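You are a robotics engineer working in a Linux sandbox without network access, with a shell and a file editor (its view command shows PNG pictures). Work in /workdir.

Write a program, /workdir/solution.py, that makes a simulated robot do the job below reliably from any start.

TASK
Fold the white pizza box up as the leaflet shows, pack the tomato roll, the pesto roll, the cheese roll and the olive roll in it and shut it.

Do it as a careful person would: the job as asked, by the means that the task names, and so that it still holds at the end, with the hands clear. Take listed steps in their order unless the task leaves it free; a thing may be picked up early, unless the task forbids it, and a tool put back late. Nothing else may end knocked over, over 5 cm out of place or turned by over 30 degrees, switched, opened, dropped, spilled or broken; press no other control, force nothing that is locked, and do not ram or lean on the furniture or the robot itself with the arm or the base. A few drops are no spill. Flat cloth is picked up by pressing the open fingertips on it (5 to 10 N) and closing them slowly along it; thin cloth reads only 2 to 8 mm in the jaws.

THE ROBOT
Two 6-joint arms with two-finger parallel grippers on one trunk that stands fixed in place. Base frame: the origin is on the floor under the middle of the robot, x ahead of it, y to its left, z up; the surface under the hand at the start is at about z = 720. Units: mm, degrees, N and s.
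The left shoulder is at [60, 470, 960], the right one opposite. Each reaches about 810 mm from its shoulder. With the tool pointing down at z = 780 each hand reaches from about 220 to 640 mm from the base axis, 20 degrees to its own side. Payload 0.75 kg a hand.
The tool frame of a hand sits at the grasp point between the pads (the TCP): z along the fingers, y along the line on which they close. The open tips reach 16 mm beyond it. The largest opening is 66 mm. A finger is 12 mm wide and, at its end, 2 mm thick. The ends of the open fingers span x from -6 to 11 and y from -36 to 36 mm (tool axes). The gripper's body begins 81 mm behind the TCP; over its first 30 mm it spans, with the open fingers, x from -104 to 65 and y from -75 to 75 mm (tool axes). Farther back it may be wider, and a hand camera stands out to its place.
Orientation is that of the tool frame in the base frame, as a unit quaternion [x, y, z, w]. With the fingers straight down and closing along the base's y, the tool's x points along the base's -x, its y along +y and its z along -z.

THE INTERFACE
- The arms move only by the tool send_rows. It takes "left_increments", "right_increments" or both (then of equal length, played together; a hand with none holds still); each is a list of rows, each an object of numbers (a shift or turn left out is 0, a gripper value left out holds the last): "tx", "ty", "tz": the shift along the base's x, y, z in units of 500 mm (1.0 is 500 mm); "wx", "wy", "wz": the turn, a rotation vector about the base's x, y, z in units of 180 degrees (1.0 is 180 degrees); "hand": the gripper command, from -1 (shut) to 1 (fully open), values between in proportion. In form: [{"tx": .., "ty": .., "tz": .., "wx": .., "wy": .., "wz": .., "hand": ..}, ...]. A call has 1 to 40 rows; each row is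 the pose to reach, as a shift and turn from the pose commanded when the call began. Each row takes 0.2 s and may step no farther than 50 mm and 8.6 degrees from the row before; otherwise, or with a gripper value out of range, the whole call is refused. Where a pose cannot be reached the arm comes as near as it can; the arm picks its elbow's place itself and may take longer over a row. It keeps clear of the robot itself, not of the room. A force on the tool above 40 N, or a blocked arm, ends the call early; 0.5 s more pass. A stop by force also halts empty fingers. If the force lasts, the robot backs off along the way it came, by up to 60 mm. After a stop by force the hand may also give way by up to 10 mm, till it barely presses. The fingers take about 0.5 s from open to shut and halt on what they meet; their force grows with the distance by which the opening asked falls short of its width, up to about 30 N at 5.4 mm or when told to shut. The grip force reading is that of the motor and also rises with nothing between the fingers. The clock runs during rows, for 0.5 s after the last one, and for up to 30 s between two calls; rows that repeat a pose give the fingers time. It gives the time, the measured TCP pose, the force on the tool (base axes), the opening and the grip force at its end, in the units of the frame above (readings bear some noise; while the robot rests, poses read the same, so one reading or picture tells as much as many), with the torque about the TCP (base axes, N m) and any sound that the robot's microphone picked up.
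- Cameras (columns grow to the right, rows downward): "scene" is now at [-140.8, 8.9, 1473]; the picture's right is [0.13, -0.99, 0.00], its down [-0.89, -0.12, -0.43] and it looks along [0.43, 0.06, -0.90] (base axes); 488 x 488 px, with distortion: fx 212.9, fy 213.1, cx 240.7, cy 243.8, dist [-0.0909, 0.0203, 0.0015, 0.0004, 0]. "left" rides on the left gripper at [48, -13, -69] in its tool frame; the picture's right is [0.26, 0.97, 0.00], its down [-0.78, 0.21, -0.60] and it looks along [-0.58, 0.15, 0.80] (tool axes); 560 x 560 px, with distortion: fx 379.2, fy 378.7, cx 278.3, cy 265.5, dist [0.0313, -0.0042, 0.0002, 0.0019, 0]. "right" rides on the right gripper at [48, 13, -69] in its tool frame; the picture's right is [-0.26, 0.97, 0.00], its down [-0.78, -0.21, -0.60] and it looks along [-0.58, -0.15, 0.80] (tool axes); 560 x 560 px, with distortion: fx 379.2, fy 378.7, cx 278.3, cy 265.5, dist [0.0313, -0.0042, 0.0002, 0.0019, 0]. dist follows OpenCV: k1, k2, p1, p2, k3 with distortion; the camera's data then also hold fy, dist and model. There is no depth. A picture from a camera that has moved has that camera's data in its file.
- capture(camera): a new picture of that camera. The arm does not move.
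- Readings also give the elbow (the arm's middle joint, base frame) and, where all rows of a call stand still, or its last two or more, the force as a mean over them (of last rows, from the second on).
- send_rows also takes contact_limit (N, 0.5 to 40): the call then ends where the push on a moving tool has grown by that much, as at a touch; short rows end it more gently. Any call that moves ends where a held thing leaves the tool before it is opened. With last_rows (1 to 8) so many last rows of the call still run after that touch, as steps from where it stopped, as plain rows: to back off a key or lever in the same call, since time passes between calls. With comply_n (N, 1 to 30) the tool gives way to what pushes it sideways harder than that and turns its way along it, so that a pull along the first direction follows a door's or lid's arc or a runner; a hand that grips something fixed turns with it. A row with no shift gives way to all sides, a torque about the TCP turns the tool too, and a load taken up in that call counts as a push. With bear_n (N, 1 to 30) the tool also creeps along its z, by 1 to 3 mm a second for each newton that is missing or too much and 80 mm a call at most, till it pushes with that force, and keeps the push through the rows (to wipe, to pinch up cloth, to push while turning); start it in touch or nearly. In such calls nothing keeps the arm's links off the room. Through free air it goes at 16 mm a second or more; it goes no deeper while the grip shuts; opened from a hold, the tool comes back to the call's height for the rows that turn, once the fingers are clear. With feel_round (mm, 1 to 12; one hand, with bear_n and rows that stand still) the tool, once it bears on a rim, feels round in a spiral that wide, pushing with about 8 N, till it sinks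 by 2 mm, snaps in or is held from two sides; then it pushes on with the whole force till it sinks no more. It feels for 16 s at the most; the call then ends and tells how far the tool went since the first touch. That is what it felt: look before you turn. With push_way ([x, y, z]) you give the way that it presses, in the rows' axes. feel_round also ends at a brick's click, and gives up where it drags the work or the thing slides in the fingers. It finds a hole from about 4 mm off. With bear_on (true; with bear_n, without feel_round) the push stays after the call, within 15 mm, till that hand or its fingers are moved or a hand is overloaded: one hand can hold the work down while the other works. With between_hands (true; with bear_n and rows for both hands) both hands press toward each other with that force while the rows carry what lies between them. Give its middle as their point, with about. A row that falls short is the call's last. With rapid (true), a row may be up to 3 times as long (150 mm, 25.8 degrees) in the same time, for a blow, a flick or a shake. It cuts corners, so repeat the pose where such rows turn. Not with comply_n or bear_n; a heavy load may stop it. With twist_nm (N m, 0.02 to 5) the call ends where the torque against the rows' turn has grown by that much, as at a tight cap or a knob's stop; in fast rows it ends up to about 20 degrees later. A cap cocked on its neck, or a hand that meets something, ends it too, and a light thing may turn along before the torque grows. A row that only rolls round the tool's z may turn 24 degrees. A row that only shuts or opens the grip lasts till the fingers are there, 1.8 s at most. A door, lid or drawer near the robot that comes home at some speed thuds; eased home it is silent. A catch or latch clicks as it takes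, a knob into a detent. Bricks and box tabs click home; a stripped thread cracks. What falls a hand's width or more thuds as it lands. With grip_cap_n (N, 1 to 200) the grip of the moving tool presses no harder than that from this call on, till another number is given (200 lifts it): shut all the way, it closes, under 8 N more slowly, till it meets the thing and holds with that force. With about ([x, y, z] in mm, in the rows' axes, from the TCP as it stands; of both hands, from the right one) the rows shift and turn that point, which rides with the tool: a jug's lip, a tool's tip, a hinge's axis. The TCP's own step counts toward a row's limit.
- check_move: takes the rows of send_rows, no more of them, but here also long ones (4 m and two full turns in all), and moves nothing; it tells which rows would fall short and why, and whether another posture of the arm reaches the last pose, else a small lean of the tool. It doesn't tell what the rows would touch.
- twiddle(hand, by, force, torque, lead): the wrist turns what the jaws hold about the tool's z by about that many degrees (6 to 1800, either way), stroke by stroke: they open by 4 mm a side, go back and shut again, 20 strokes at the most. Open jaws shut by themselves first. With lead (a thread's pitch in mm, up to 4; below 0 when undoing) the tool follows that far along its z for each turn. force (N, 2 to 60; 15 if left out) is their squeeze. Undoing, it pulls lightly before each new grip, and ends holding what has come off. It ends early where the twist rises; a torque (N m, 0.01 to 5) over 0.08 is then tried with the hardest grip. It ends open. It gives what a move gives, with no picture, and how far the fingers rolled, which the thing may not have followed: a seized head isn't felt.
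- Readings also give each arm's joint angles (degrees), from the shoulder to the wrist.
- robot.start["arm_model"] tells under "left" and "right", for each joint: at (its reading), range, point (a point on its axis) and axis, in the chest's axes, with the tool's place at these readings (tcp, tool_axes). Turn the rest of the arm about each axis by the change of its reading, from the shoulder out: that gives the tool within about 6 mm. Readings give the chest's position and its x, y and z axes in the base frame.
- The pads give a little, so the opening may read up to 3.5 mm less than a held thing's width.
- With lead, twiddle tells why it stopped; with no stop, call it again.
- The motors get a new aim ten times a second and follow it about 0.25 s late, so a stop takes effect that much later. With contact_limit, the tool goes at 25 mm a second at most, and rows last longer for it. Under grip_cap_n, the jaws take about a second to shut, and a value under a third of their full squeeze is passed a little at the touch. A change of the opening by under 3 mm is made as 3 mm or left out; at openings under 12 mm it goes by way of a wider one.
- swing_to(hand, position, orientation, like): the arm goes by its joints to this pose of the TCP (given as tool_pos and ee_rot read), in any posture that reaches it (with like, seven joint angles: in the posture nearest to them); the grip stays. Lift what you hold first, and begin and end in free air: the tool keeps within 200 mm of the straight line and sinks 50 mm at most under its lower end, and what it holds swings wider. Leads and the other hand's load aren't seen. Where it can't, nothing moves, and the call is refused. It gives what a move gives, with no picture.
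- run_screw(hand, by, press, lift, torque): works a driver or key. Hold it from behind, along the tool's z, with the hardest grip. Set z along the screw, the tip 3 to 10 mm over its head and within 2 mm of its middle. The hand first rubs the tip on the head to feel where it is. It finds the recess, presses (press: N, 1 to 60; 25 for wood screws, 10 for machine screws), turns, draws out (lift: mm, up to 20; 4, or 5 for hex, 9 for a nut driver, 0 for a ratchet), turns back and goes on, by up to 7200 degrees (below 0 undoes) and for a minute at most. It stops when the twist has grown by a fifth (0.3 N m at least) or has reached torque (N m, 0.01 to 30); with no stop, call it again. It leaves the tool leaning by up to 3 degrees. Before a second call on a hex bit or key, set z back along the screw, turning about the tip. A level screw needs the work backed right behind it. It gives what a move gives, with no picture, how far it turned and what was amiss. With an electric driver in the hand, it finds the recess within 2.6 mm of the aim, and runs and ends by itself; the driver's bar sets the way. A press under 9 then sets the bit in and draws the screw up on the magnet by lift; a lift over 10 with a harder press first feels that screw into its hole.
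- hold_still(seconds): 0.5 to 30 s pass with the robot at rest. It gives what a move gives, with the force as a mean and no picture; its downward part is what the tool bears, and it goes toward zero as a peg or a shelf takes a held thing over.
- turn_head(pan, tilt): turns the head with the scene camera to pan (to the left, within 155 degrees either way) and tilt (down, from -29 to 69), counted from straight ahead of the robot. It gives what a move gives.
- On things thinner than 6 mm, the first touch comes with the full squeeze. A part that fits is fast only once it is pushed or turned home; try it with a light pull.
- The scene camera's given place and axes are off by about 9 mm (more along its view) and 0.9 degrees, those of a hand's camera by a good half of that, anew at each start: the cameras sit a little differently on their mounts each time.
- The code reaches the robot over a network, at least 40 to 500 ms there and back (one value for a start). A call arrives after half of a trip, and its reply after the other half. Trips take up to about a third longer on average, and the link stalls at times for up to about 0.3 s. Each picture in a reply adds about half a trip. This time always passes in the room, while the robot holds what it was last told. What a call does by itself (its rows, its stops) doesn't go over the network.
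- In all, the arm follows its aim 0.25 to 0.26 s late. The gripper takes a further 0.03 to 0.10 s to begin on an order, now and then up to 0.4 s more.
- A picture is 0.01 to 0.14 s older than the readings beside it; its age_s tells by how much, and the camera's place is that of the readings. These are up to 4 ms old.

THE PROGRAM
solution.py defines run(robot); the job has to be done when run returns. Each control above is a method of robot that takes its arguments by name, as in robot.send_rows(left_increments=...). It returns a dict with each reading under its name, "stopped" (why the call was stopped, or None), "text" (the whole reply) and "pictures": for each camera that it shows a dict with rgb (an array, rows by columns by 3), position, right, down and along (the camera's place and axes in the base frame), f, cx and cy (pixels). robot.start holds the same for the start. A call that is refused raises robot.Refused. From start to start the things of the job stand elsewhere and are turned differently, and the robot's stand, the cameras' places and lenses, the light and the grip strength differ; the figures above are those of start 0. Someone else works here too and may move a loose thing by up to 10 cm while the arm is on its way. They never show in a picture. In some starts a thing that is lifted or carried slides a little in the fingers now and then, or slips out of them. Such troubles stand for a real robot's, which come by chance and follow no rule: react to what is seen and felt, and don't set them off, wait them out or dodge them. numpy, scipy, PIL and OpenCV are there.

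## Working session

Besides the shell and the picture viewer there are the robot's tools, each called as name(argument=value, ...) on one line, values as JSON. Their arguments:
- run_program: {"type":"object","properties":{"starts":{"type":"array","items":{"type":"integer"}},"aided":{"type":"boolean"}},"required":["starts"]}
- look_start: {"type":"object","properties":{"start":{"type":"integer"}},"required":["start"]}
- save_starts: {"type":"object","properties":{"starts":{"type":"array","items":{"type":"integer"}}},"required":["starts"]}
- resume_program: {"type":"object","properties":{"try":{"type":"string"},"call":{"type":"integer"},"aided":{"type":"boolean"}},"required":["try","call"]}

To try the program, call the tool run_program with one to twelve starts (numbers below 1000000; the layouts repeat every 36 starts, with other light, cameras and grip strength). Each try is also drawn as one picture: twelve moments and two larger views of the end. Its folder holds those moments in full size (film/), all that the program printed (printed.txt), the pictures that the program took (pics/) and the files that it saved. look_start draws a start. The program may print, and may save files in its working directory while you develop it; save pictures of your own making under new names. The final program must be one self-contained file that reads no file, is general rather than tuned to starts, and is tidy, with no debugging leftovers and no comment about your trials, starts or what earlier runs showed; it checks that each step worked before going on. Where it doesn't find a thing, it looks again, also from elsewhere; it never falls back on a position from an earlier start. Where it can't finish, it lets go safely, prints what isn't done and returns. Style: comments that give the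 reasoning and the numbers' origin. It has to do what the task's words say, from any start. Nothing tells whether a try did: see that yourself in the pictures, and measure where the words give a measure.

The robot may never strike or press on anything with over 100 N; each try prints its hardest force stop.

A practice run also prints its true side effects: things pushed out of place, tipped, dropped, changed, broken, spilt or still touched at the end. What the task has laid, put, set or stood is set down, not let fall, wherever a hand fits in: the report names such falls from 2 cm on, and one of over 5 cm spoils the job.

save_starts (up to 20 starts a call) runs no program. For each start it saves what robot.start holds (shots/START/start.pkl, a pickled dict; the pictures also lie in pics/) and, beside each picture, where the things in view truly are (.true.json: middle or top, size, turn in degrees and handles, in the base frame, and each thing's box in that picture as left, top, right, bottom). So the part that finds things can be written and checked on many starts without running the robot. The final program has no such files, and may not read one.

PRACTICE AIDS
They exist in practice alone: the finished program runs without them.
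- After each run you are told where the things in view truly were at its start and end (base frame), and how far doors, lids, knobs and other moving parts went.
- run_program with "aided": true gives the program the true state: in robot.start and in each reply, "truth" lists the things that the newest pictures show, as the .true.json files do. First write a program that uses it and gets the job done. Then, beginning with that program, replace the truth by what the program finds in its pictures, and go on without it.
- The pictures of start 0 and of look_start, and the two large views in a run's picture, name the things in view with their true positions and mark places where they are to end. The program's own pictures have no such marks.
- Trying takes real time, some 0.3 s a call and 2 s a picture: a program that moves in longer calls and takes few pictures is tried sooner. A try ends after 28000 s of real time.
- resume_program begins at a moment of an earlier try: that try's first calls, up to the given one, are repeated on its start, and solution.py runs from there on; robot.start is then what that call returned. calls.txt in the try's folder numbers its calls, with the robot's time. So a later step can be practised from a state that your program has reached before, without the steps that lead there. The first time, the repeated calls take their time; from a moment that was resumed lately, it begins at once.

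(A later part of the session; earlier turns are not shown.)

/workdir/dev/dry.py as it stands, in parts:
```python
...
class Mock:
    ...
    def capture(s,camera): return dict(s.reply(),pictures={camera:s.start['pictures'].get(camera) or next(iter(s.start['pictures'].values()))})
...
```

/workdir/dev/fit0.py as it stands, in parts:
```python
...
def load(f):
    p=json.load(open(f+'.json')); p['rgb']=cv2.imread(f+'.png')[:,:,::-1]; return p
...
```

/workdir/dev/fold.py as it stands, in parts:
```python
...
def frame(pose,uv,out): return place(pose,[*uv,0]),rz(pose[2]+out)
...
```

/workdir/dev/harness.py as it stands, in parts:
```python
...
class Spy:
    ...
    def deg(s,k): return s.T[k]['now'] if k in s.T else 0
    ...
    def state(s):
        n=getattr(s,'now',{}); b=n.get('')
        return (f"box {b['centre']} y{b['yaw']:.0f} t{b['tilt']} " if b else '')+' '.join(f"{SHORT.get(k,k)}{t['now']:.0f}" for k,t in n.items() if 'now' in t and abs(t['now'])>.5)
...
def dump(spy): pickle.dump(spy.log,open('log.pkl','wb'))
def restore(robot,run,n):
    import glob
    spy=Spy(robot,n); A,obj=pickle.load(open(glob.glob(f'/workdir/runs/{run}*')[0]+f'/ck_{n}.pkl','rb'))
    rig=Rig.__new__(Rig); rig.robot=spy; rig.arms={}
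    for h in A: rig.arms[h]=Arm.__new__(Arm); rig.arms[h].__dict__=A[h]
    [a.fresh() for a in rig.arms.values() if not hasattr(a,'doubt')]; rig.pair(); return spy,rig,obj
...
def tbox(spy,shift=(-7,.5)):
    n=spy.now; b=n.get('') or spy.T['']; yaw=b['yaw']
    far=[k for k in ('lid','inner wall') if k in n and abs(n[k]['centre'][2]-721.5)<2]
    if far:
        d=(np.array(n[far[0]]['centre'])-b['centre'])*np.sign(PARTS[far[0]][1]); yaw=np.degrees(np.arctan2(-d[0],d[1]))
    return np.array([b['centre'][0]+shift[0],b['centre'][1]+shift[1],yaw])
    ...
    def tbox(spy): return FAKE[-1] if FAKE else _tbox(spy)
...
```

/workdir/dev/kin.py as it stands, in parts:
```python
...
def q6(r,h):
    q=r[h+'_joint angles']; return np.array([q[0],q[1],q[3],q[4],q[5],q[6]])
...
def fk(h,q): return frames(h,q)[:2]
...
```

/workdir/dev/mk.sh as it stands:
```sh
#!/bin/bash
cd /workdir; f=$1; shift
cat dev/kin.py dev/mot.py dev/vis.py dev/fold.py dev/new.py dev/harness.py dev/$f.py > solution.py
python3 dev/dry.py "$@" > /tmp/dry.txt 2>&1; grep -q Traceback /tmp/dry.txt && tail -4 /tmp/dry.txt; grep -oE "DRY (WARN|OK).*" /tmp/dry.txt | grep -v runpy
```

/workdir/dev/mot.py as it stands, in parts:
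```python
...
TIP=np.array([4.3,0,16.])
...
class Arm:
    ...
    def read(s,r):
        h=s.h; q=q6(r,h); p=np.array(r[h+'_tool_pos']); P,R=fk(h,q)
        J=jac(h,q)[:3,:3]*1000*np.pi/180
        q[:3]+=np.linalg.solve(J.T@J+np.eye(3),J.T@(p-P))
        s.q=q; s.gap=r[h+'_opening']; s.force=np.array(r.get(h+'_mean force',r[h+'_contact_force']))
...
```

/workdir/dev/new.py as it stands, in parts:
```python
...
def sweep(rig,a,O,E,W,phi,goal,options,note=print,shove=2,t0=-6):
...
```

```bash
cd /workdir && cat dev/fold.py dev/vis.py dev/dry.py dev/mont.py; ls runs; cat runs/044*/printed.txt | head -80
```

```text
CAP,BIAS=8,3
def frame(pose,uv,out): return place(pose,[*uv,0]),rz(pose[2]+out)
def best_side(a,poses_of):
    def cost(s):
        q=ik(a.h,*poses_of(s)[0]); worst=0
        if q is None: return 999
        for P in poses_of(s):
            q=ik(a.h,*P,q)
            if q is None: return 999
            worst=max(worst,abs(q[5]))
        return worst
    return min((1,-1),key=cost)
def drag(rig,a,pose,new,uv=(0,0)):
    R=min((rz(pose[2]+k)@DOWN for k in (0,90,180,270)),key=lambda R:abs(ik(a.h,*at(place(pose,[*uv,3]),R))[5]))
    p=place(pose,[*uv,3]); rig.travel(a,at(p+[0,0,80],R),opening=66); rig.go(a,at(p+[0,0,10],R),mm=15,free=True); rig.go(a,at(p,R),mm=3,push=(0,0,-4))
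    R=rz(new[2]-pose[2])@R; p=place(new,[*uv,3])
    rig.go(a,at(p,R),mm=10,deg=3,push=(0,0,-4)); a.goal=a.pose(); rig.go(a,(a.goal[0]+[0,0,80],a.goal[1]),mm=12)
def stroke(rig,a,O,E,W,phi,goal,note=print,spots=(0,),top=42):
    """One stroke of one hand on a flap: O on its crease, E's x points outward, W its width, phi its angle now."""
    edge=W*np.cos(np.radians(phi))+1.5*np.sin(np.radians(phi)); flat=phi<6
    D=2.5 if flat else min(61-edge,(W*np.sin(np.radians(goal-90-top))+1.5)/np.cos(np.radians(top))); g=W+D if flat else min(66,D+max(edge,0)+10)
    def pose(t,e,z,g,tip=-1,o=None):
        s,v=o or pick; return at(O+E@[e,v,z],E@ry(-t)@rz(-90*s)@DOWN,TIP+[0,tip*s*g/2,0])
    pick=choose(a,[(s,v) for s in (1,-1) for v in spots],lambda o:[pose(-8,-D,75,g,o=o)]+[pose(t,-D,CARD,g,o=o) for t in range(-8,top+1,10)],lambda o:spots.index(o[1]))
    def anchor():
        p,R=a.pose(); return ((p+R@(TIP+[0,-pick[0]*a.gap/2,0])-O)@E)[0]
    press=E@[-BIAS,0,-13]; t0=-np.degrees(CARD/g) if flat else 0
    if flat:
        rig.travel(a,pose(-8,W+8,75,g,1),opening=g); rig.go(a,pose(-8,W+8,9,g,1),mm=15,free=True,grip_cap_n=200)
        rig.go(a,pose(-8,W+8,0,g,1),pose(-8,W-4,0,g,1),mm=3,push=(0,0,-4)); rig.go(a,pose(t0,W-4,0,g,1),deg=2,push=(0,0,-6))
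    else:
        rig.travel(a,pose(0,-D,75,g),opening=g); rig.go(a,pose(0,-D,12,g),mm=15,free=True,grip_cap_n=200); rig.go(a,pose(0,-D,CARD,g),mm=3,push=(0,0,-6))
    e=anchor(); rig.go(a,pose(t0,e,CARD,g),push=press); note(f'set e{e:.0f}')
    rig.go(a,a.goal,opening=0,grip_cap_n=CAP,push=press,rest=3 if flat else 6); note(f'close e{anchor():.0f}'); t=t0
    for t1 in (12,27,top):
        e=anchor(); g=a.gap
        rig.go(a,*[pose(k,e,CARD,g) for k in np.linspace(t,t1,7)[1:]],push=press); t=t1; note(f't{t:.0f} e{anchor():.0f}')
    for i in range(4):
        if abs(g-a.gap)<2: break
        g=a.gap; rig.go(a,pose(t,anchor(),CARD,g),push=press,rest=2); note(f'more e{anchor():.0f}')
    e=anchor(); g=a.gap; wide=min(66,max(g+12,D+W*.8+8))
    rows=[pose(t*(1-k),e,CARD,w)+(w,press*.3) for k in np.linspace(0,1,9)[1:] for w in [g+(wide-g)*min(1,2*k)]]
    rig.play({a:rows+[pose(0,e,z,wide)+(wide,np.zeros(3)) for z in (10,22,40,60,75)]},grip_cap_n=200); note('done')
def strain(a,poses):
    """How awkward the poses are for the arm; infinite where it cannot take them."""
    q=None; worst=0
    for P in poses:
        q=ik(a.h,*P,q)
        if q is None or q[2]<32 or q[1]>66 or not -100<q[4]<121 or max(abs(q[3]),abs(q[5]))>168: return np.inf
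        room=clearance(*((q,a.other.q) if a.h=='left' else (a.other.q,q)))
        c,r=balls(a.h,q); room=min(room,(np.hypot(np.maximum(c[:,0]-185,0),np.maximum(c[:,2]-833,0))-r).min()-16)
        if room<0: return np.inf
        worst=max(worst,max(0,25-room)*2+max(0,50-q[2])+max(0,30-abs(q[4]))+max(0,abs(q[5])-90)/5+max(0,abs(q[3])-90)/5)
    return worst
def choose(a,options,poses_of,cost=lambda o:0):
    best=min(options,key=lambda o:strain(a,poses_of(o))+cost(o))
    if strain(a,poses_of(best))==np.inf: raise RuntimeError('out of reach')
    return best
def heading(a,p): return np.degrees(np.arctan2(*(np.asarray(p)-SH[a.h])[1::-1]))
def hold(rig,a,p,lean=30,force=8,opening=50):
    pose=lambda l:rz(heading(a,p))@ry(-l)@DOWN
    R=pose(choose(a,range(0,41,5),lambda l:[at(p,pose(l)),at(p+[0,0,90],pose(l))],lambda l:abs(l-lean)/2))
    rig.travel(a,at(p+[0,0,90],R),opening=opening); rig.go(a,at(p+[0,0,10],R),mm=20,free=True); rig.go(a,at(p,R),mm=3,push=(0,0,-force))
def rise(rig,a,dz=90,opening=None):
    p,R=a.pose(); a.goal=(p,a.goal[1]); rig.go(a,(p+[0,0,dz],a.goal[1]),mm=15,opening=opening,free=True)
def fold_ear(rig,a,box,su,sv,goal,note=print,r=38,z=16):
    S=rz(box[2])@ry(su*3); O=place(box,[su*99,sv*90.7,1.5])
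    def pose(t,o):
        E=S@rz(su*sv*t); return at(O+E@[0,sv*r,z],E@rx(sv*o[1])@rz(90*o[0])@DOWN)
    s=choose(a,[(s,l) for s in (1,-1) for l in (-20,-10,0,10,20)],lambda s:[pose(t,s) for t in np.linspace(0,goal,12)],lambda o:abs(o[1])/2); print(s,end=' ')
    p,R=pose(0,s); rig.travel(a,(p+[0,0,70],R),opening=36); rig.go(a,(p,R),mm=15,free=True); rig.go(a,(p,R),opening=0,rest=2,grip_cap_n=200); note('grip')
    arc=lambda t0,t1:[pose(t,s) for t in np.linspace(t0,t1,int(abs(t1-t0)/6)+2)[1:]]
    rig.go(a,*arc(0,90)); note('90'); rig.go(a,*arc(90,goal),rest=1); note('top'); rig.robot.capture(camera=a.h)
    rig.go(a,*arc(goal,88)); rig.go(a,a.goal,opening=20,rest=1); rise(rig,a,70); note('done')
def shift(rig,a,box,new,su):
    """Slide the box by a raised side."""
    def pose(b,o): s,v,lean=o; return at(place(b,[su*101,v,28]),rz(b[2])@ry(su*4)@rx(lean)@rz(90*s)@DOWN)
    o=choose(a,[(s,v,l) for s in (1,-1) for v in (-60,0,60) for l in (-30,-15,0,15,30)],lambda o:[pose(box+(new-box)*k,o) for k in (0,.5,1)],lambda o:abs(o[2])+abs(o[1])/20)
    p,R=pose(box,o); rig.travel(a,(p+[0,0,70],R),opening=44); rig.go(a,(p,R),mm=15,free=True); rig.go(a,(p,R),opening=0,rest=2,grip_cap_n=200)
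    rig.go(a,pose(new,o),mm=15,deg=4,rest=1); rig.go(a,a.goal,opening=30,rest=1); rise(rig,a,70)
def park(rig,a): rig.travel(a,(SH[a.h]+rz(SG[a.h]*10)@[330,0,-30],rz(SG[a.h]*10)@DOWN))
def chain(al,wt,iw,d):
    D=lambda t:np.array([-np.cos(np.radians(t)),np.sin(np.radians(t))])
    return np.array([-94,1.5])+51.1*D(al)+6.9*D(al+wt)+d*D(al+wt+iw)+1.5*D(al+wt+iw-90)
def fold_front(rig,a,box,bent,note=print):
    edge=chain(0,bent,0,49.5); under=min(edge[1]-2,14)
    W=[(edge-[12,under],35,0),(edge-[-2,under],35,0)]
    W+=[(chain(al,bent+3,0,47)-[0,under],35,0) for al in (8,16,25,35,45)]
    W+=[(chain(al,wt,0,d),lean,g) for al,wt,d,lean,g in ((58,20,38,38,20),(72,20,36,42,36),(85,22,33,45,48),(90,45,30,45,50))]
    for wt,iw,d,z in ((68,0,29,38),(88,0,28,33),(92,20,27,31),(92,40,26,30),(92,58,25,29),(91,75,24,28),(90,90,24,28.6)):
        A=chain(90,wt,iw,d); d=A-[-95.5,z]; W.append((A,np.degrees(np.arctan2(d[1],d[0])),np.hypot(*d)))
    def poses(o):
        s,u,side=o; return [at(place(box,[u,*A]),rz(box[2])@rx(lean)@ry(side)@rz(90-90*s)@DOWN,TIP+[0,s*g/2,0]) for A,lean,g in W]
    o=choose(a,[(s,u,l) for s in (1,-1) for u in (0,-20) for l in (0,-10,-20)],poses,lambda o:abs(o[2])+abs(o[1])/5); P=poses(o); print(o)
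    rig.travel(a,(P[0][0]+[0,0,70],P[0][1]),opening=0); rig.go(a,(P[0][0]+[0,0,6],P[0][1]),mm=15,free=True); rig.go(a,P[0],mm=3)
    for i in range(1,len(W)):
        sub=line(P[i-1],P[i],6,4); f=rz(box[2])@[0,2,0]
        rig.play({a:[q+(W[i-1][2]+(W[i][2]-W[i-1][2])*(j+1)/len(sub),f) for j,q in enumerate(sub)]},grip_cap_n=200); note(f'w{i}')
    rig.go(a,a.goal,opening=0,push=f,rest=3); note('shut')
    rig.go(a,a.goal,opening=40,rest=2); note('open'); rise(rig,a,70)
import cv2
from scipy.optimize import least_squares
from scipy.ndimage import map_coordinates
TABLE=720.; CARD=3.
HALF=[(0,-201.5),(37.5,-201.5),(37.5,-204.8),(72.5,-204.8),(72.5,-201.5),(95.5,-201.5),(95.5,-145),(100,-145),(100,-94),(102.2,-91),(102.2,-150.7),(140,-150.7),(148.2,-129),(148.2,-91),(150.2,-91),(150.2,91),(148.2,91),(148.2,129),(139.5,149),(102,149),(102,91),(99,94),(99,145),(94.3,145),(94.3,149.5),(105,152.5),(120,166.5),(137,194),(137,298),(94.3,315),(94.3,323),(88,323),(79,364.5),(0,364.5)]
SLOT=[(37,-85.4),(73,-85.4),(73,-89.9),(37,-89.9),(37,-85.4)]
def project(pic,P,cam):
    X=(np.asarray(P,float)-cam[0])@cam[1]
    z=np.where(X[...,2]>5,X[...,2],np.nan); x,y=X[...,0]/z,X[...,1]/z
    k1,k2,p1,p2,_=pic['dist']; r=x*x+y*y; r=np.where(r<2.6,r,np.nan); d=1+k1*r+k2*r*r
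    return np.stack([pic['f']*(x*d+2*p1*x*y+p2*(r+2*x*x))+pic['cx'],pic['fy']*(y*d+p1*(r+2*y*y)+2*p2*x*y)+pic['cy']],-1)
def given_camera(pic):
    u,_,v=np.linalg.svd(np.array([pic['right'],pic['down'],pic['along']]).T)
    return np.array(pic['position'],float),u@v
def hand_camera(pic,h,q,off,mount):
    c,M=given_camera(pic); p0,R0=fk(h,q); p1,R1=fk(h,q+off)
    return p1+R1@(R0.T@(c-p0)+mount[:3]),R1@turn(mount[3:])@R0.T@M
def place(pose,P): return np.asarray(P,float)@rz(pose[2]).T+[pose[0],pose[1],TABLE]
def outline_points(step=5):
    P=[];N=[]
    for poly in (HALF,SLOT):
        for a,b in zip(np.array(poly[:-1],float),np.array(poly[1:],float)):
            L=np.linalg.norm(b-a)
            if L<8: continue
            for t in np.linspace(3/L,1-3/L,max(2,int(L/step))):
                for s in (1,-1): P.append([s*(a+(b-a)*t)[0],(a+(b-a)*t)[1],CARD]); N.append([s*(b[1]-a[1])/L,(a[0]-b[0])/L,0])
    return np.array(P),np.array(N)
def robot_mask(pic):
    rgb=cv2.GaussianBlur(pic['rgb'],(0,0),1); top=np.percentile(rgb[...,2],90)
    dark=(rgb.max(2)<.42*top).astype(np.uint8)
    return cv2.dilate(cv2.morphologyEx(dark,cv2.MORPH_OPEN,np.ones((13,13))),np.ones((11,11)))
def top_view(pic,cam,img,x0,y0,nx,ny,step,z):
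    x,y=np.meshgrid(x0+step*np.arange(nx),y0+step*np.arange(ny),indexing='ij')
    m=np.nan_to_num(project(pic,np.stack([x,y,0*x+z],-1),cam),nan=-9).astype(np.float32)
    ok=(m>=0).all(2)&(m<img.shape[0]-1).all(2)
    return cv2.remap(img,m[...,0],m[...,1],cv2.INTER_LINEAR),ok
def match_blank(pic,cam,near,span,yaws,step=4.):
    """Best (x,y,yaw) of the flat outline by edge strength in a top view."""
    half=400; n=int(2*(half+span)/step)+1; x0,y0=near[0]-half-span,near[1]-half-span
    rgb=pic['rgb'].astype(np.float32); white=np.clip(rgb[...,2]/np.percentile(rgb[...,2],97),0,1)
    img,ok=top_view(pic,cam,np.dstack([white,robot_mask(pic).astype(np.float32)]),x0,y0,n,n,step,TABLE+CARD)
    ok=cv2.erode((ok&(img[...,1]<.5)).astype(np.uint8),np.ones((3,3)))
    g=[cv2.GaussianBlur(np.clip(np.gradient(img[...,0],axis=k),-.12,.12)*ok,(0,0),1.3) for k in (0,1)]
    P,N=outline_points(step); m=int(2*half/step)+1; best=(-1,None)
    for yaw in yaws:
        i=np.round((P@rz(yaw).T+half)[:,:2]/step).astype(int); Nw=N@rz(yaw).T; score=0
        for k in (0,1):
            t=np.zeros((m,m),np.float32); np.add.at(t,(i[:,0],i[:,1]),-Nw[:,k]); score=score+cv2.matchTemplate(g[k].astype(np.float32),t,cv2.TM_CCORR)
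        a,b=np.unravel_index(score.argmax(),score.shape)
        if score[a,b]>best[0]: best=(score[a,b],np.array([x0+half+a*step,y0+half+b*step,yaw]))
    return best[1],best[0]
def seek_edges(pic,cam,P,N,reach):
    if 'blue' not in pic: pic['blue']=cv2.GaussianBlur(pic['rgb'][...,2].astype(np.float32),(0,0),.8); pic['mask']=robot_mask(pic)
    a=project(pic,P,cam); n=project(pic,P+N*.5,cam)-a; t=project(pic,P+np.cross(N,[0,0,.5]),cam)-a
    t/=np.linalg.norm(t,axis=1)[:,None]; n-=t*(n*t).sum(1)[:,None]; n/=np.linalg.norm(n,axis=1)[:,None]
    idx=np.where(np.isfinite(a+n).all(1)&(a>3).all(1)&(a<pic['blue'].shape[0]-4).all(1))[0]; s=np.arange(-reach-1,reach+1.1,.5)
    S=a[idx,None]+n[idx,None]*s[:,None]; S=[S[...,1],S[...,0]]
    v=map_coordinates(pic['blue'],S,order=1,mode='nearest'); hid=map_coordinates(pic['mask'],S,order=0,cval=1)
    g=(v[:,:-2]-v[:,2:])*(hid[:,1:-1]==0); k=(g*np.exp(-.5*(s[1:-1]/reach)**2))[:,1:-1].argmax(1)+1; r=np.arange(len(k))
    off=s[1:-1][k]+.5*np.clip(.5*(g[r,k-1]-g[r,k+1])/np.minimum(g[r,k-1]-2*g[r,k]+g[r,k+1],-1e-3),-1,1)
    good=g[r,k]>12; idx=idx[good]
    return idx,a[idx]+n[idx]*off[good,None],n[idx]
def fit_view(pic,cam,pose):
    """The camera pose at which the flat outline fits; returns the matched edge points."""
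    P,N=outline_points(); Pw,Nw=place(pose,P),N@rz(pose[2]).T
    for reach in (24,14,8,5,3):
        idx,T,n=seek_edges(pic,cam,Pw,Nw,reach)
        if len(idx)<40: return None
        moved=lambda x:(cam[0]+x[:3],turn(x[3:]/5)@cam[1])
        o=least_squares(lambda x:np.r_[np.nan_to_num(((project(pic,Pw[idx],moved(x))-T)*n).sum(1)),x*.005*reach],np.zeros(6),loss='cauchy',f_scale=max(reach/6,.5),max_nfev=15)
        cam=moved(o.x)
    good=abs(o.fun[:-6])<1.5
    return (P[idx][good],T[good],n[good]) if good.sum()>60 else None
PRIOR=np.array([1,1,1,3,3,3,3,3,3,.5,.5,.5])
def solve_arms(views,errors,pose):
    hands=sorted({v[0] for v in views})
    def res(x):
        out=[x[3:]/np.tile(PRIOR,len(hands)),(x[:3]-pose)/[50,50,10]]
        for h,q,pic,(P,T,n) in views:
            e=x[3+12*hands.index(h):][:12]
            out.append(.5*np.nan_to_num(((project(pic,place(x[:3],P),hand_camera(pic,h,q,e[:6],e[6:]))-T)*n).sum(1)))
        return np.concatenate(out)
    x=np.concatenate([pose]+[errors[h] for h in hands])
    x=least_squares(res,x,max_nfev=12).x
    return {**errors,**{h:x[3+12*i:][:12] for i,h in enumerate(hands)}},x[:3],2*np.median(abs(res(x)))
CAM_AT={'left':np.array([48,-13,-69.]),'right':np.array([48,13,-69.])}
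CAM_ALONG={'left':np.array([-.58,.15,.8]),'right':np.array([-.58,-.15,.8])}
def view_pose(h,target,R,dist): return np.asarray(target)-R@(CAM_AT[h]+unit(CAM_ALONG[h])*dist),R
def calibrate(rig,pose):
    errors={h:np.zeros(12) for h in SH}; views=[]
    for h,a in rig.arms.items():
        head=np.degrees(np.arctan2(pose[1]-SH[h][1],pose[0]-SH[h][0]))
        for k,(dyaw,pitch,roll,v,dist) in enumerate([(0,15,0,0,330),(55,10,10,-60,270),(90,25,0,60,260),(0,-12,0,0,330),(-20,35,0,-100,230),(-55,10,-10,-60,270),(-90,25,0,-60,260)]):
            R=rz(head+dyaw)@ry(pitch)@rx(roll)@DOWN; p,R=view_pose(h,place(pose,[0,v,0]),R,dist)
            q=None
            for _ in range(60):
                q=ik(h,p,R)
                if q is not None and q[2]>35: break
                p=p-10*unit(np.r_[p[:2]-SH[h][:2],0])
            rig.travel(a,(p,R),opening=66,rest=1)
            pic=rig.robot.capture(camera=h)['pictures'][h]; e=errors[h]
            cam=hand_camera(pic,h,a.q,e[:6],e[6:])
            seen,score=match_blank(pic,cam,pose,60,pose[2]+np.arange(-10,11,2))
            m=fit_view(pic,cam,seen)
            if m is not None:
                views.append((h,a.q.copy(),pic,m)); errors,pose,fit=solve_arms(views,errors,pose)
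                print(h,k,len(m[0]),round(fit,2),seen,pose,errors[h].round(2).tolist())
        a.off=errors[h][:6]; a.mount=errors[h][6:]; a.goal=fk(h,a.aim+a.off)
        rig.travel(a,(SH[h]+rz(SG[h]*10)@[330,0,-30],rz(SG[h]*10)@DOWN))
    for h,a in rig.arms.items(): a.off=errors[h][:6]; a.mount=errors[h][6:]; a.goal=fk(h,a.aim+a.off)
    return pose
import sys,pickle,os,runpy,json,glob
sys.path.insert(0,'/workdir/dev')
from kin import *
LO=np.array([-175,-104,2,-175,-105,-175]);HI=np.array([175,70,178,175,126,175])
SAG=np.array([0,.187,.131,.93,.69,0])
class Mock:
    class Refused(Exception): pass
    def __init__(s,start):
        s.start=start; s.r=dict(start); s.q={h:q6(start,h) for h in SH}; s.cmd={h:fk(h,s.q[h]-SAG*grav(h,s.q[h])) for h in SH}; s.t=0; s.n=0
    def reply(s):
        s.n+=1; return dict(s.r,pictures={},stopped=None,text='',clock=s.t)
    def send_rows(s,**kw):
        for h in SH:
            rows=kw.get(h+'_increments')
            if not rows: continue
            assert len(rows)<=40; p0,R0=s.cmd[h]; warn=set()
            for r in rows:
                p=p0+500*np.array([r['tx'],r['ty'],r['tz']]); R=Rot.from_rotvec(180*np.array([r['wx'],r['wy'],r['wz']]),degrees=True).as_matrix()@R0
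                assert np.linalg.norm(p-s.cmd[h][0])<=50 and Rot.from_matrix(R@s.cmd[h][1].T).magnitude()<np.radians(8.6)
                q=ik(h,p,R,s.q[h]); s.cmd[h]=(p,R)
                if q is None: warn.add('reach'); continue
                for j in np.where((q<LO+2)|(q>HI-2))[0]: warn.add(f'limit{j}')
                if abs(q-s.q[h]).max()>25: warn.add('jump')
                if q[2]<25: warn.add('straight')
                s.q[h]=q
            if warn: print('   DRY WARN call',s.n+1,h,warn,s.q[h].round())
            q=s.q[h]+SAG*grav(h,s.q[h]); p,R=fk(h,q); n=len(rows)
            s.r.update({h+'_tool_pos':list(p),h+'_ee_rot':list(Rot.from_matrix(R).as_quat()),h+'_joint angles':list(np.insert(q,2,0)),h+'_opening':33*(rows[-1]['hand']+1)})
        s.t+=.2*n+.7; return s.reply()
    def capture(s,camera): return dict(s.reply(),pictures={camera:s.start['pictures'].get(camera) or next(iter(s.start['pictures'].values()))})
    def __getattr__(s,k): return lambda **kw:s.reply()
if __name__=='__main__':
    if len(sys.argv)>2:
        L=pickle.load(open(glob.glob(f'/workdir/runs/{sys.argv[1]}*')[0]+'/log.pkl','rb')); st={}
        for n,k,kw,r in L:
            if n<=int(sys.argv[2]): st.update(r)
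        st['pictures']=pickle.load(open('/workdir/shots/0/start.pkl','rb'))['pictures']
    else:
        st=pickle.load(open(f'/workdir/shots/{sys.argv[1]}/start.pkl','rb'))
        st['truth']=[t for f in glob.glob(f'/workdir/shots/{sys.argv[1]}/pics/*.true.json') for t in json.load(open(f))['things']]
    os.makedirs('/tmp/dry',exist_ok=True); os.chdir('/tmp/dry'); m=Mock(st)
    runpy.run_path('/workdir/solution.py')['run'](m); print('DRY OK',m.n,'calls',round(m.t),'s')
import sys,glob,cv2,numpy as np,os
d=sorted(glob.glob('/workdir/runs/*'))[-1] if sys.argv[1]=='-' else glob.glob(f'/workdir/runs/{sys.argv[1]}*')[0]
import pickle
size=int(sys.argv[2]); sel=sys.argv[3:] 
L=pickle.load(open(d+'/log.pkl','rb'));ims=[]
for n,k,kw,r in L:
    for c,p in r.get('pictures',{}).items():
        if sel and not any((s==c) or (s.isdigit() and int(s)==n) or ('-' in s and int(s.split('-')[0])<=n<=int(s.split('-')[1])) for s in sel): continue
        im=p['rgb'][:,:,::-1].copy()
        if c!='scene' and p['down'][2]>0: im=cv2.rotate(im,cv2.ROTATE_180)
        im=cv2.resize(im,(size,size),interpolation=cv2.INTER_AREA);cv2.putText(im,f'{n}{c[0]}',(3,20),0,.7,(0,255,0),2);ims.append(im)
w=max(1,min(len(ims),1700//size))
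while len(ims)%w: ims.append(ims[0]*0)
cv2.imwrite('/workdir/v/a.png',np.vstack([np.hstack(ims[i:i+w]) for i in range(0,len(ims),w)]))
002_start1
004_start0
005_start0
006_start0
007_start0
008_start35
009_start35
010_start35
011_start35
012_start35
013_start35
014_start35
015_start35
016_start35
017_start35
018_start35
019_start35
020_start35
021_start35
022_start35
023_start35
024_start35
025_start35
026_start35
027_start35
028_start35
029_start35
030_start35
031_start35
032_start35
033_start35
034_start35
035_start35
036_start35
037_start35
038_start35
039_start35
040_start35
041_start35
042_start35
043_start35
044_start35
box [424.0, 76.0, 721.0] y0 t0 LBE79 RBE77 RS80 LS80 RFE76 LFE72
checkpoint 258
(-1, 0, 0)
262 f45 g 53.6 e [ 2.9 -1.8  0.3] IW29 WT6 LFE72 LS80
263 f70 g 46.4 e [ 3.7 -0.6  2.3] IW40 WT12 FW8 LFE72 LS80
264 f100 g 41.0 e [ 4.3 -2.2 -0.9] IW64 WT14 FW11 LFE72 LS80
265 f140 g 40.7 e [ 2.3 -2.4 -4. ] IW130 FW3 WT11 LFE74 LS80
266 f150 g 40.3 e [ 1.9 -3.1 -4.6] IW142 WT11 LFE78 LS80
268 done g 39.5 e [1.1 0.2 1.3] IW74 WT1 LS80 FW1 LFE73
checkpoint 268
271 grip g 2.3 e [ 0.1  0.5 -0.8] IW73 LFE73 LS80
272 up g 1.9 e [ 0.6 -2.5 -2. ] IW64 WT1 FW38 LFE73 LS79
275 done g 30.0 e [-0.3 -0.2 -0.9] IW66 WT1 FW15 LFE73 LS79
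checkpoint 275
(1, 20)
278 w1 g 66.1 e [-0.3  0.6 -0.8] IW66 WT1 FW15 LFE73 LS79
279 w2 g 66.1 e [ 0.7 -1.  -0.9] IW66 WT1 FW23 LFE73 LS79
280 w3 g 66.1 e [ 1.3 -1.8 -2.1] IW66 WT1 FW30 LFE73 LS79
281 w4 g 66.1 e [ 2.1 -2.9 -1.8] IW66 WT1 FW40 LFE73 LS78
282 w5 g 66.1 e [ 3.2 -3.  -0.6] IW66 WT1 FW53 LFE77 LS76
283 w6 g 66.1 e [ 3.1 -2.   1.3] IW66 WT1 FW67 LFE82 LS74
284 w7 g 66.1 e [ 3.1 -0.6  2.4] IW66 WT1 FW80 LFE86 LS74
285 w8 g 66.1 e [ 2.9 -0.8  3. ] IW66 WT1 FW87 LFE89 LS74
286 w9 g 45.2 e [2.5 0.4 5.3] WT1 IW71 FW91 LFE95 LS75
287 w10 g 40.3 e [ 2.9  1.3 10.1] WT3 IW75 FW91 LFE96 LS76
288 w11 g 36.5 e [ 3.7  3.2 12.1] WT3 IW84 FW91 LFE96 LS77
289 w12 g 33.1 e [ 4.3  4.8 16.8] WT2 IW90 FW91 LFE96 LS78
290 w13 g 31.2 e [ 4.5  6.2 21.1] WT2 IW94 FW91 LFE96 LS79
291 w14 g 29.3 e [ 4.5  7.8 22.9] WT1 IW98 FW91 LFE95 LS80
292 w15 g 27.0 e [ 4.6  8.7 22.9] WT1 IW105 FW91 LFE94 LS81
293 shut g 17.9 e [ 4.7  5.4 24.5] WT2 IW114 FW90 LFE90 LS82
STOPPED stopped in row 4 (right hand): the force on the tool passed its limit at 40 N (the readings are from after the stop); the commanded pose is now the measured one
294 down g 20.1 e [0. 0. 0.] WT6 IW114 FW90 LFE90 LS82
295 open g 30.0 e [-0.  -0.4 -0.1] WT4 IW110 FW88 LFE89 LS82
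296 done g 30.0 e [-0.6 -0.  -1.1] IW74 WT1 FW51 LFE80 LS80
checkpoint 296
```

View /workdir/start0/pics/000_scene.png

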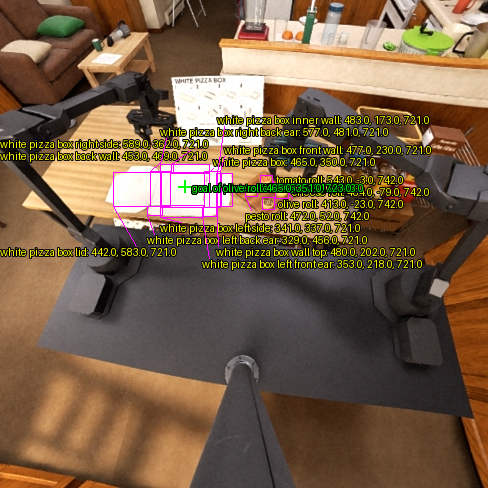

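```bash
cd /workdir && cat dev/lib.py && cat > /tmp/t.py <<'E'
exec(open('/workdir/dev/kin.py').read()); exec(open('/workdir/dev/mot.py').read())
import pickle,glob
np.set_printoptions(precision=1,suppress=True,linewidth=200)
d=glob.glob('/workdir/runs/044*')[0]
A,_=pickle.load(open(d+'/ck_275.pkl','rb')); off=A['right']['off']
for n,k,kw,r in pickle.load(open(d+'/log.pkl','rb')):
    if n<283 or n>296: continue
    q=q6(r,'right'); p,R=fk('right',q+off); g=r['right_opening']
    T=[p+R@(TIP+[0,s*g/2,0])-[417,76.5,720] for s in(-1,1)]
    b=[t for t in r['truth'] if t['name']=='white pizza box'] if not isinstance(r['truth'],dict) else [t for t in r['truth']['things'] if t['name']=='white pizza box']
    print(n,g,r['right_grasp_force'],T[0],T[1],R[:,2].round(2).tolist(),r['right_contact_force'],q,b and b[0]['centre'])
E
python3 /tmp/t.py; python3 dev/mont.py 044 420 285-298
```

```text
import glob
for _f in ('kin','mot','vis','fold','new','harness'): exec(open(f'/workdir/dev/{_f}.py').read())
def rdir(n): return glob.glob(f'/workdir/runs/{n}*')[0]
def shots(n):
    out=[];st={}
    for i,k,kw,r in pickle.load(open(rdir(n)+'/log.pkl','rb')):
        st={**st,**r}
        if k=='capture': out.append((i,kw['camera'],r['pictures'][kw['camera']],st))
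    return out
def grid(ims,w,name='a'):
    ims=list(ims)
    while len(ims)%w: ims.append(ims[0]*0)
    cv2.imwrite(f'/workdir/v/{name}.png',np.vstack([np.hstack(ims[i:i+w]) for i in range(0,len(ims),w)]))
283 66.1 0.0 [   7.  -106.6   33.6] [  6.6 -64.4  84.4] [-0.01, 0.77, -0.64] [-9.9, -16.0, 7.6] [ 39.3  46.   87.6  75.8  36.6 -18.8] [426.0, 78.0, 721.0]
284 66.1 0.0 [  6.7 -98.7  34.8] [  6.4 -56.8  85.9] [-0.01, 0.77, -0.64] [-11.0, -16.5, 7.4] [ 40.   46.5  86.4  75.8  36.3 -17.9] [426.0, 78.0, 721.0]
285 66.1 0.0 [  6.4 -93.8  34. ] [  5.9 -51.8  85. ] [-0.01, 0.77, -0.64] [-11.5, -17.0, 8.7] [ 40.5  47.   85.5  75.5  36.  -17.3] [426.0, 78.0, 721.0]
286 45.2 0.1 [  5.8 -92.6  36.9] [  5.6 -59.7  67.9] [0.02, 0.69, -0.73] [-0.5, -5.3, -4.2] [42.4 46.  84.4 62.3 31.8 -4. ] [426.0, 78.0, 721.0]
287 40.3 0.6 [  6.5 -92.5  41.1] [  5.9 -59.5  64.3] [0.09, 0.57, -0.82] [-5.1, -10.5, 0.8] [45.6 44.6 82.5 41.8 28.2 16.2] [426.0, 79.0, 721.0]
288 36.5 5.7 [  8.  -91.3  42.3] [  7.4 -59.4  60.1] [0.14, 0.48, -0.86] [-12.4, -18.2, 16.2] [48.  44.7 80.1 25.3 28.2 32.5] [426.0, 79.0, 721.0]
289 33.1 11.8 [  8.1 -91.   46.3] [  7.3 -59.6  57. ] [0.22, 0.32, -0.92] [-16.2, -25.6, 19.9] [52.2 45.8 74.9  0.9 34.1 55.2] [426.0, 79.0, 721.0]
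290 31.2 17.4 [  9.3 -91.   50. ] [  8.7 -60.5  56.4] [0.29, 0.2, -0.94] [-16.0, -26.9, 20.6] [ 55.   47.5  70.4 -11.4  40.6  65.6] [426.0, 79.0, 721.0]
291 29.3 22.1 [  9.  -91.   50.6] [  8.6 -61.9  54.5] [0.33, 0.13, -0.94] [-15.0, -25.4, 20.2] [ 56.7  49.   67.5 -17.3  45.   70. ] [426.0, 79.0, 721.0]
292 27.0 20.0 [  9.5 -91.1  51.8] [  9.1 -64.1  53. ] [0.37, 0.05, -0.93] [-13.0, -23.0, 19.4] [ 58.4  51.2  63.4 -22.5  50.8  72.9] [426.0, 80.0, 721.0]
293 17.9 21.9 [  9.4 -91.6  51.1] [  9.1 -73.7  51.6] [0.37, 0.03, -0.93] [5.4, 9.6, 12.0] [ 58.3  50.9  64.2 -23.   51.   72.8] [426.0, 80.0, 721.0]
294 20.1 6.7 [  8.4 -92.2  50.5] [  8.1 -72.1  51.2] [0.36, 0.04, -0.93] [-2.9, -5.6, -1.8] [ 58.3  50.7  64.7 -22.8  50.4  72.9] [426.0, 79.0, 722.0]
295 30.0 0.1 [  8.4 -97.5  50.3] [  7.9 -67.5  51.3] [0.36, 0.04, -0.93] [-5.4, -10.1, 0.0] [ 58.3  50.7  64.7 -22.8  50.5  72.9] [426.0, 79.0, 721.0]
296 30.0 0.1 [  7.7 -97.8  98.8] [  7.  -67.8  99.8] [0.36, 0.04, -0.93] [-1.3, -1.5, -9.6] [ 58.3  46.2  63.4 -21.2  56.   70. ] [426.0, 79.0, 721.0]
```

View /workdir/v/a.png

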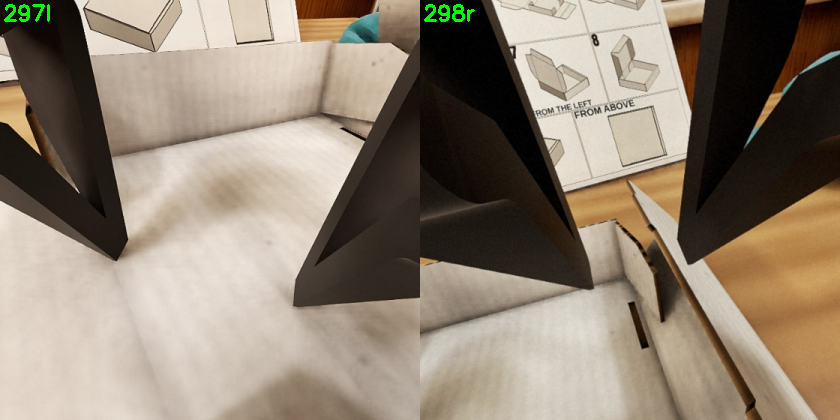

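```bash
cd /workdir && for r in 037 038 039 040 042; do echo == $r; cut -c1-150 runs/$r*/printed.txt | grep -vE "land|close|t8|t20" | head -34; done; cat dev/e18.py dev/e20.py
```

```text
== 037
-- 15 35 -3.5 4
41 edge -0° g63.1 S3 [49.6, 16.1, 4.7] F[13. -6. -6.] [416.0, 106.0] 
42 f8 7° g63.5 S3 [48.9, 16.3, 10.7] F[ 24. -12. -13.] [415.0, 106.0] 
43 f14 -0° g61.9 S0 [43.8, 13.5, 14.1] F[ 19.  -9. -10.] [415.0, 106.0] 
rest -0.0
-- 15 35 -3.5 7
49 edge 0° g64.2 S5 [48.8, 16.7, 4.6] F[13. -3. -7.] [414.0, 106.0] 
50 f24 0° g61.9 S0 [29.5, 10.7, 14.9] F[ 18. -10. -11.] [413.0, 107.0] 
rest 0.0
-- 45 18 -3.5 5
56 edge 0° g63.1 S2 [50.1, 45.5, 3.2] F[ 21. -10.  -5.] [413.0, 106.0] 
57 f8 6° g64.2 S5 [49.1, 46.2, 8.5] F[ 19.  -9. -10.] [413.0, 107.0] 
58 f14 10° g63.8 S4 [48.3, 46.6, 12.6] F[ 26. -13. -11.] [413.0, 107.0] 
59 f20 0° g61.9 S0 [37.2, 43.3, 14.3] F[ 18. -12.  -8.] [412.0, 107.0] 
rest 0.1
-- 45 18 -3.5 5
65 edge 0° g63.5 S3 [50.3, 46.1, 3.3] F[ 25. -11.  -6.] [412.0, 107.0] 
66 f24 0° g61.9 S0 [33.4, 44.3, 13.8] F[ 9. -5. -9.] [412.0, 108.0] 
rest 0.0
-- 15 35 -12 5
72 edge 0° g63.5 S3 [50.2, 17.7, 4.7] F[ 7. -2. -2.] [412.0, 108.0] 
73 f8 4° g63.8 S4 [50.0, 17.5, 8.2] F[ 26. -10. -12.] [412.0, 108.0] 
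74 f14 9° g64.2 S5 [49.5, 17.8, 13.2] F[ 17.  -6. -12.] [412.0, 108.0] 
75 f20 0° g61.9 S0 [36.8, 11.9, 16.0] F[ 20. -11. -11.] [412.0, 108.0] 
rest 0.0
== 038
-- right side
84 t42 42° g47.5 S10 [32.6, 1.5, 35.9] F[ 5.  4. 24.] [400.0, 264.0] 
86 done 15° g59.3 S0 [43.4, 0.7, 111.5] F[ 2. -2. -8.] [402.0, 263.0] 
-- right side
96 t42 60° g44.8 S4 [29.1, 0.6, 34.5] F[ 7.  5. 18.] [398.0, 264.0] 
98 done 28° g56.6 S0 [36.0, 1.2, 109.8] F[ 1. -2. -7.] [398.0, 263.0] 
-- right side
checkpoint 98
h18 g26 100 set 28° g40.7 S0 [49.5, 0.9, 4.9] F[-21.   9.   6.] [398.0, 263.0] 
102 roll 44° g12.5 S6 [28.4, -0.0, 23.0] F[26. -8. -7.] [395.0, 265.0] 
103 roll 51° g8.7 S9 [10.2, -0.5, 33.3] F[25. -9. -8.] [383.0, 266.0] 
104 swing 131° g2.3 S22 [-20.9, 0.2, 28.5] F[ 4. -3.  7.] [400.0, 262.0] 
105 open 106° g25.5 S1 [-18.8, 0.1, 29.5] F[ 5. -1.  6.] [378.0, 265.0] 
106 iron 80° g22.4 S1 [-30.0, -0.0, 14.1] F[-11.   8.   6.] [350.0, 270.0] 
108 done 57° g25.1 S0 [8.0, 1.3, 92.5] F[-4.  2. -9.] [364.0, 267.0] 
-- left side
124 t42 7° g45.2 S0 [30.8, 1.4, 33.5] F[18. -8. 26.] [459.0, 274.0] 
126 done 7° g57.0 S0 [38.5, 1.0, 110.6] F[-12.   6.  -7.] [459.0, 274.0] 
-- left side
136 t42 58° g53.2 S10 [33.0, 1.1, 39.5] F[22. -9. 29.] [459.0, 273.0] 
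STOPPED stopped in row 2 (left hand): the force on the tool passed its limit at 41 N (the readings are from after the stop); the commanded pose is now
138 done 26° g65.4 S0 [39.9, 1.0, 113.2] F[-6.  5. -8.] [461.0, 273.0] 
-- left side
checkpoint 138
h18 g28 140 set 26° g42.6 S0 [53.5, 0.3, 2.9] F[ 7. -8.  8.] [461.0, 273.0] 
142 roll 45° g12.9 S7 [29.0, -0.6, 24.2] F[ 3. -1. -9.] [464.0, 275.0] 
143 roll 47° g10.6 S7 [12.2, -0.7, 33.8] F[ 8. -8. -0.] [478.0, 278.0] 
144 swing 129° g2.3 S21 [-20.9, -1.6, 27.9] F[16. -9.  6.] [464.0, 277.0] 
145 open 96° g23.6 S2 [-20.5, -1.4, 28.2] F[17. -7.  7.] [497.0, 281.0] 
146 iron 81° g22.4 S0 [-30.2, -1.3, 14.7] F[-14.   9.  -7.] [512.0, 284.0] 
148 done 56° g22.4 S0 [6.8, -3.5, 93.0] F[  3.  -1. -10.] [496.0, 281.0] 
checkpoint 148
== 039
[-0.9 -2.  13.9] box [397.0, 262.0, 722.0] y-4 t0 RS28
checkpoint 107
(1, -20, 0)
109 hover 28° g56.6 S0 [52.0, -17.6, 7.5] F[-18.   7.   6.] [397.0, 262.0] 
110 edge 28° g56.6 S0 [43.5, -20.9, 8.1] F[23. -9. -8.] [397.0, 262.0] 
111 f45 41° g54.3 S1 [35.0, -20.3, 18.5] F[ 25. -10.  -9.] [397.0, 262.0] 
112 f70 63° g47.1 S2 [20.3, -20.0, 32.3] F[25. -9. -8.] [397.0, 262.0] 
113 f100 89° g41.4 S3 [-2.0, -18.3, 38.5] F[ 25. -10.  -8.] [394.0, 263.0] 
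114 f140 125° g41.4 S2 [-23.1, -18.2, 32.2] F[21. -7. -4.] [394.0, 263.0] 
115 f168 139° g40.3 S1 [-26.5, -19.4, 23.5] F[13. -2. 19.] [394.0, 263.0] 
116 back 107° g40.3 S0 [-13.2, -19.1, 38.3] F[-15.   8.   4.] [394.0, 263.0] 
117 done 74° g40.3 S0 [12.8, -19.5, 105.8] F[-3.  1. -9.] [394.0, 263.0] 
box [394.0, 263.0, 722.0] y-3 t0 RS74 RFE-1
box [393.0, 260.0, 722.0] y-3 t0 RS74 RFE-1
136 t42 3° g44.8 S0 [32.7, 3.0, 33.5] F[18. -7. 22.] [458.0, 250.0] 
138 done 3° g56.2 S0 [43.0, -0.7, 110.7] F[-2.  1. -8.] [459.0, 250.0] 
147 t42 47° g47.1 S7 [36.1, 2.8, 35.7] F[11. -3. 26.] [461.0, 250.0] 
149 done 21° g58.9 S0 [45.4, 0.3, 112.2] F[-6.  3. -8.] [463.0, 250.0] 
Traceback (most recent call last):
  File "solution.py", line 495, in run
    b=tbox(spy); grip_down(rig,R,place(b,[*hold_at,3]),35,10); print(R.force,spy.state()); checkpoint(b,rig)
                 ~~~~~~~~~^^^^^^^^^^^^^^^^^^^^^^^^^^^^^^^^^^^
  File "solution.py", line 416, in grip_down
  File "solution.py", line 306, in choose
    if strain(a,poses_of(best))==np.inf: raise RuntimeError('out of reach')
                                         ^^^^^^^^^^^^^^^^^^^^^^^^^^^^^^^^^^
RuntimeError: out of reach
== 040
(1, -20, 0)
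111 f45 42° g54.3 S1 [36.1, -20.9, 18.9] F[23. -9. -9.] [397.0, 262.0] 
112 f70 67° g46.4 S2 [17.9, -21.1, 32.8] F[ 25. -10.  -8.] [397.0, 262.0] 
113 f100 106° g41.8 S2 [-10.5, -19.1, 37.0] F[24. -9. -8.] [394.0, 262.0] 
114 f140 140° g41.4 S2 [-30.7, -18.7, 27.7] F[22. -6. 13.] [394.0, 262.0] 
115 f170 146° g39.9 S0 [-30.7, -19.3, 22.8] F[11. -1. 30.] [394.0, 262.0] 
117 done 82° g40.3 S0 [13.8, -19.3, 107.2] F[-4.  1. -9.] [394.0, 262.0] 
box [393.0, 260.0, 722.0] y-3 t0 RS81 RFE-8
box [452.0, 229.0, 722.0] y0 t0 RS82 RFE-8
134 t42 1° g43.3 S0 [31.0, 2.3, 32.3] F[18. -9. 22.] [452.0, 229.0] 
145 t42 8° g44.1 S0 [30.8, 1.8, 33.0] F[18. -8. 21.] [455.0, 228.0] 
156 t42 48° g47.9 S10 [32.2, 1.5, 35.8] F[ 21. -10.  25.] [460.0, 228.0] 
checkpoint 163
(-1, -20, 0)
167 f45 36° g54.0 S2 [37.9, -18.5, 19.7] F[  6.  -2. -12.] [464.0, 227.0] 
168 f70 58° g47.5 S3 [21.6, -19.4, 31.5] F[ 9. -3. -8.] [466.0, 226.0] 
169 f100 96° g40.3 S2 [-7.5, -18.5, 39.3] F[15. -8.  4.] [467.0, 226.0] 
170 f140 135° g40.3 S1 [-30.5, -18.4, 28.2] F[14. -6. 13.] [468.0, 226.0] 
STOPPED stopped in row 7 (left hand): the force on the tool passed its limit at 40 N (the readings are from after the stop); the commanded pose is now
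171 f170 143° g39.9 S1 [-34.3, -18.2, 24.7] F[ 2. -1.  4.] [468.0, 225.0] 
STOPPED stopped in row 3 (left hand): the force on the tool passed its limit at 40 N (the readings are from after the stop); the commanded pose is now
173 done 80° g39.1 S0 [15.4, -19.7, 104.1] F[  2.  -2. -10.] [469.0, 225.0] 
box [469.0, 225.0, 722.0] y-1 t0 LS80 RFE-8 LBE-5 LFE-8 RS81
checkpoint 175
== 042
187 t36 32° g47.9 S8 [38.6, -30.9, 32.6] F[ 8.  9. 19.] [469.0, 225.0] 
189 nip g 66.1 e [15.4 12.5 42. ] IW11 LFE-8 LS80
198 t36 45° g48.6 S10 [34.3, -30.4, 32.7] F[10. 12. 16.] [469.0, 227.0] 
200 nip g 66.1 e [15.3 12.1 41.8] IW19 LFE-8 LS80
checkpoint 207
(1, -20, 8) 215 f20 g 0.0 e [-1.5  0.1 -0.1] LBE1 LS79
216 f60 g 31.2 e [-0.2 -0.7 -0.2] LBE4 LS82
217 f100 g 52.4 e [-0.3 -0.3 -0.5] LBE9 LS81
218 f135 g 36.5 e [-0.7  0.1 -0.2] LBE1 LS80
219 f160 g 17.5 e [ 1.4 -1.6 -0.1] LS80 LBE1
221 done g 34.2 e [ 1.3 -2.3  1.3] LS80 LBE1
box [481.0, 35.0, 722.0] y-6 t0 LS80 LBE1 LFE-8 RS81 IW19 RFE-8
(-1, -30, 8) box [401.0, 24.0, 723.0] y-4 t1 RS75 RBE-5 BW1 LS80 FW1 RFE-8 LBE1 LFE-8
(1, 20, 8) box [400.0, 25.0, 721.0] y-4 t0 LS80 RS75 LBE1 RBE-5 FW4 LFE-8 RFE-8
(1, 38, 0) 250 f20 g 0.0 e [13.8 12.2 41.4] RFE-8 RS75
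251 f60 g 31.2 e [15.7 12.9 42.8] RFE-8 RS75
252 f100 g 52.1 e [16.6 14.1 41.4] RFE-8 RS75
253 f135 g 36.5 e [15.2 13.5 41.8] RFE-8 RS75
254 f160 g 17.5 e [16.1 14.3 42.2] RS75 RFE-8
256 done g 33.8 e [19.3 14.9 44.2] RS75 RFE-8
box [400.0, 25.0, 721.0] y-4 t0 LS80 RS75 LBE1 RBE-5 RFE-8 FW4 LFE-8
checkpoint 256
def run(robot):
    spy,rig,b=restore(robot,'039',107); L=rig.arms['left']; R=rig.arms['right']; quiet=lambda t:0
    try:
        for part,su,hold_at,options in (('right side',1,(-20,-135),[(s,v,0) for v in (-20,10) for s in (1,-1)]),('left side',-1,(0,-135),[(s,v,0) for v in (10,-20) for s in (1,-1)])):
            for i in range(3):
                O,E=frame(tbox(spy),(su*99,0),90-90*su); phi=spy.T[part]['now']
                if phi>13: break
                tr=tracer(spy,L,part,O,E); nip(rig,L,O,E,51.2,phi,lambda t:t[0] in 'ct' and tr(t),(0,-30),force=13,stops=(20,))
            if su==-1: b=tbox(spy); grip_down(rig,R,place(b,[*hold_at,3]),35,10); checkpoint(b,rig)
            O,E=frame(tbox(spy),(su*99,0),90-90*su); tr=tracer(spy,L,part,O,E)
            sweep(rig,L,O,E,51.2,phi,170,options,lambda t:t[0] in 'fd' and tr(t))
            rise(rig,R,60); print(spy.state())
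            if spy.T[part]['now']<50: return
            if su==1: park(rig,R); shift(rig,L,tbox(spy),np.array([445,230,0]),1); print(spy.state())
        park(rig,R); checkpoint(b,rig)
    finally: dump(spy)
def run(robot):
    spy,rig,b=restore(robot,'042',207); L=rig.arms['left']; R=rig.arms['right']; quiet=lambda t:0
    try:
        R.halt()
        for p in ([330,-250,950.],[450,-100,900],[350,-300,850],[420,-150,950],[380,-300,900]): rig.travel(R,(np.array(p),rz(p[2]-900)@DOWN))
        teller(spy,R)('synced')
        for holder,a,sv in ((R,L,1),(L,R,-1)):
            grip_down(rig,holder,place(tbox(spy),[0,-45*sv,3]),30,10)
            for su in (-1,1):
                S='LR'[su>0]; push_ear(rig,a,tbox(spy),su,sv,160,teller(spy,a,S+'S',S+'FB'[sv>0]+'E') if su*sv<0 else quiet); print(spy.state())
            if sv>0: rise(rig,R,60); park(rig,R); park(rig,L)
        checkpoint(b,rig)
    finally: dump(spy)
```

```bash
cd /workdir && cat > dev/e22.py <<'E'
def run(robot):
    spy,rig,b=restore(robot,'039',107); L=rig.arms['left']; R=rig.arms['right']
    try:
        part='right side'; O,E=frame(tbox(spy),(99,0),0); phi=28
        for dwell in (0,0,8,30):
            def note(t):
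                if t=='f152':
                    print('max',spy.deg(part),L.force,end=' ')
                    if dwell: spy.hold_still(seconds=dwell); spy.capture(camera='left'); print('after',dwell,spy.deg(part),end=' ')
            sweep(rig,L,O,E,51.2,phi,152,[(1,-20,0)],note); print(spy.state()); spy.hold_still(seconds=15); spy.capture(camera='left'); print(spy.state())
            phi=spy.deg(part); O,E=frame(tbox(spy),(99,0),0)
    finally: dump(spy)
E
dev/mk.sh e22 039 107
```

```text
DRY OK 52 calls 68 s
```

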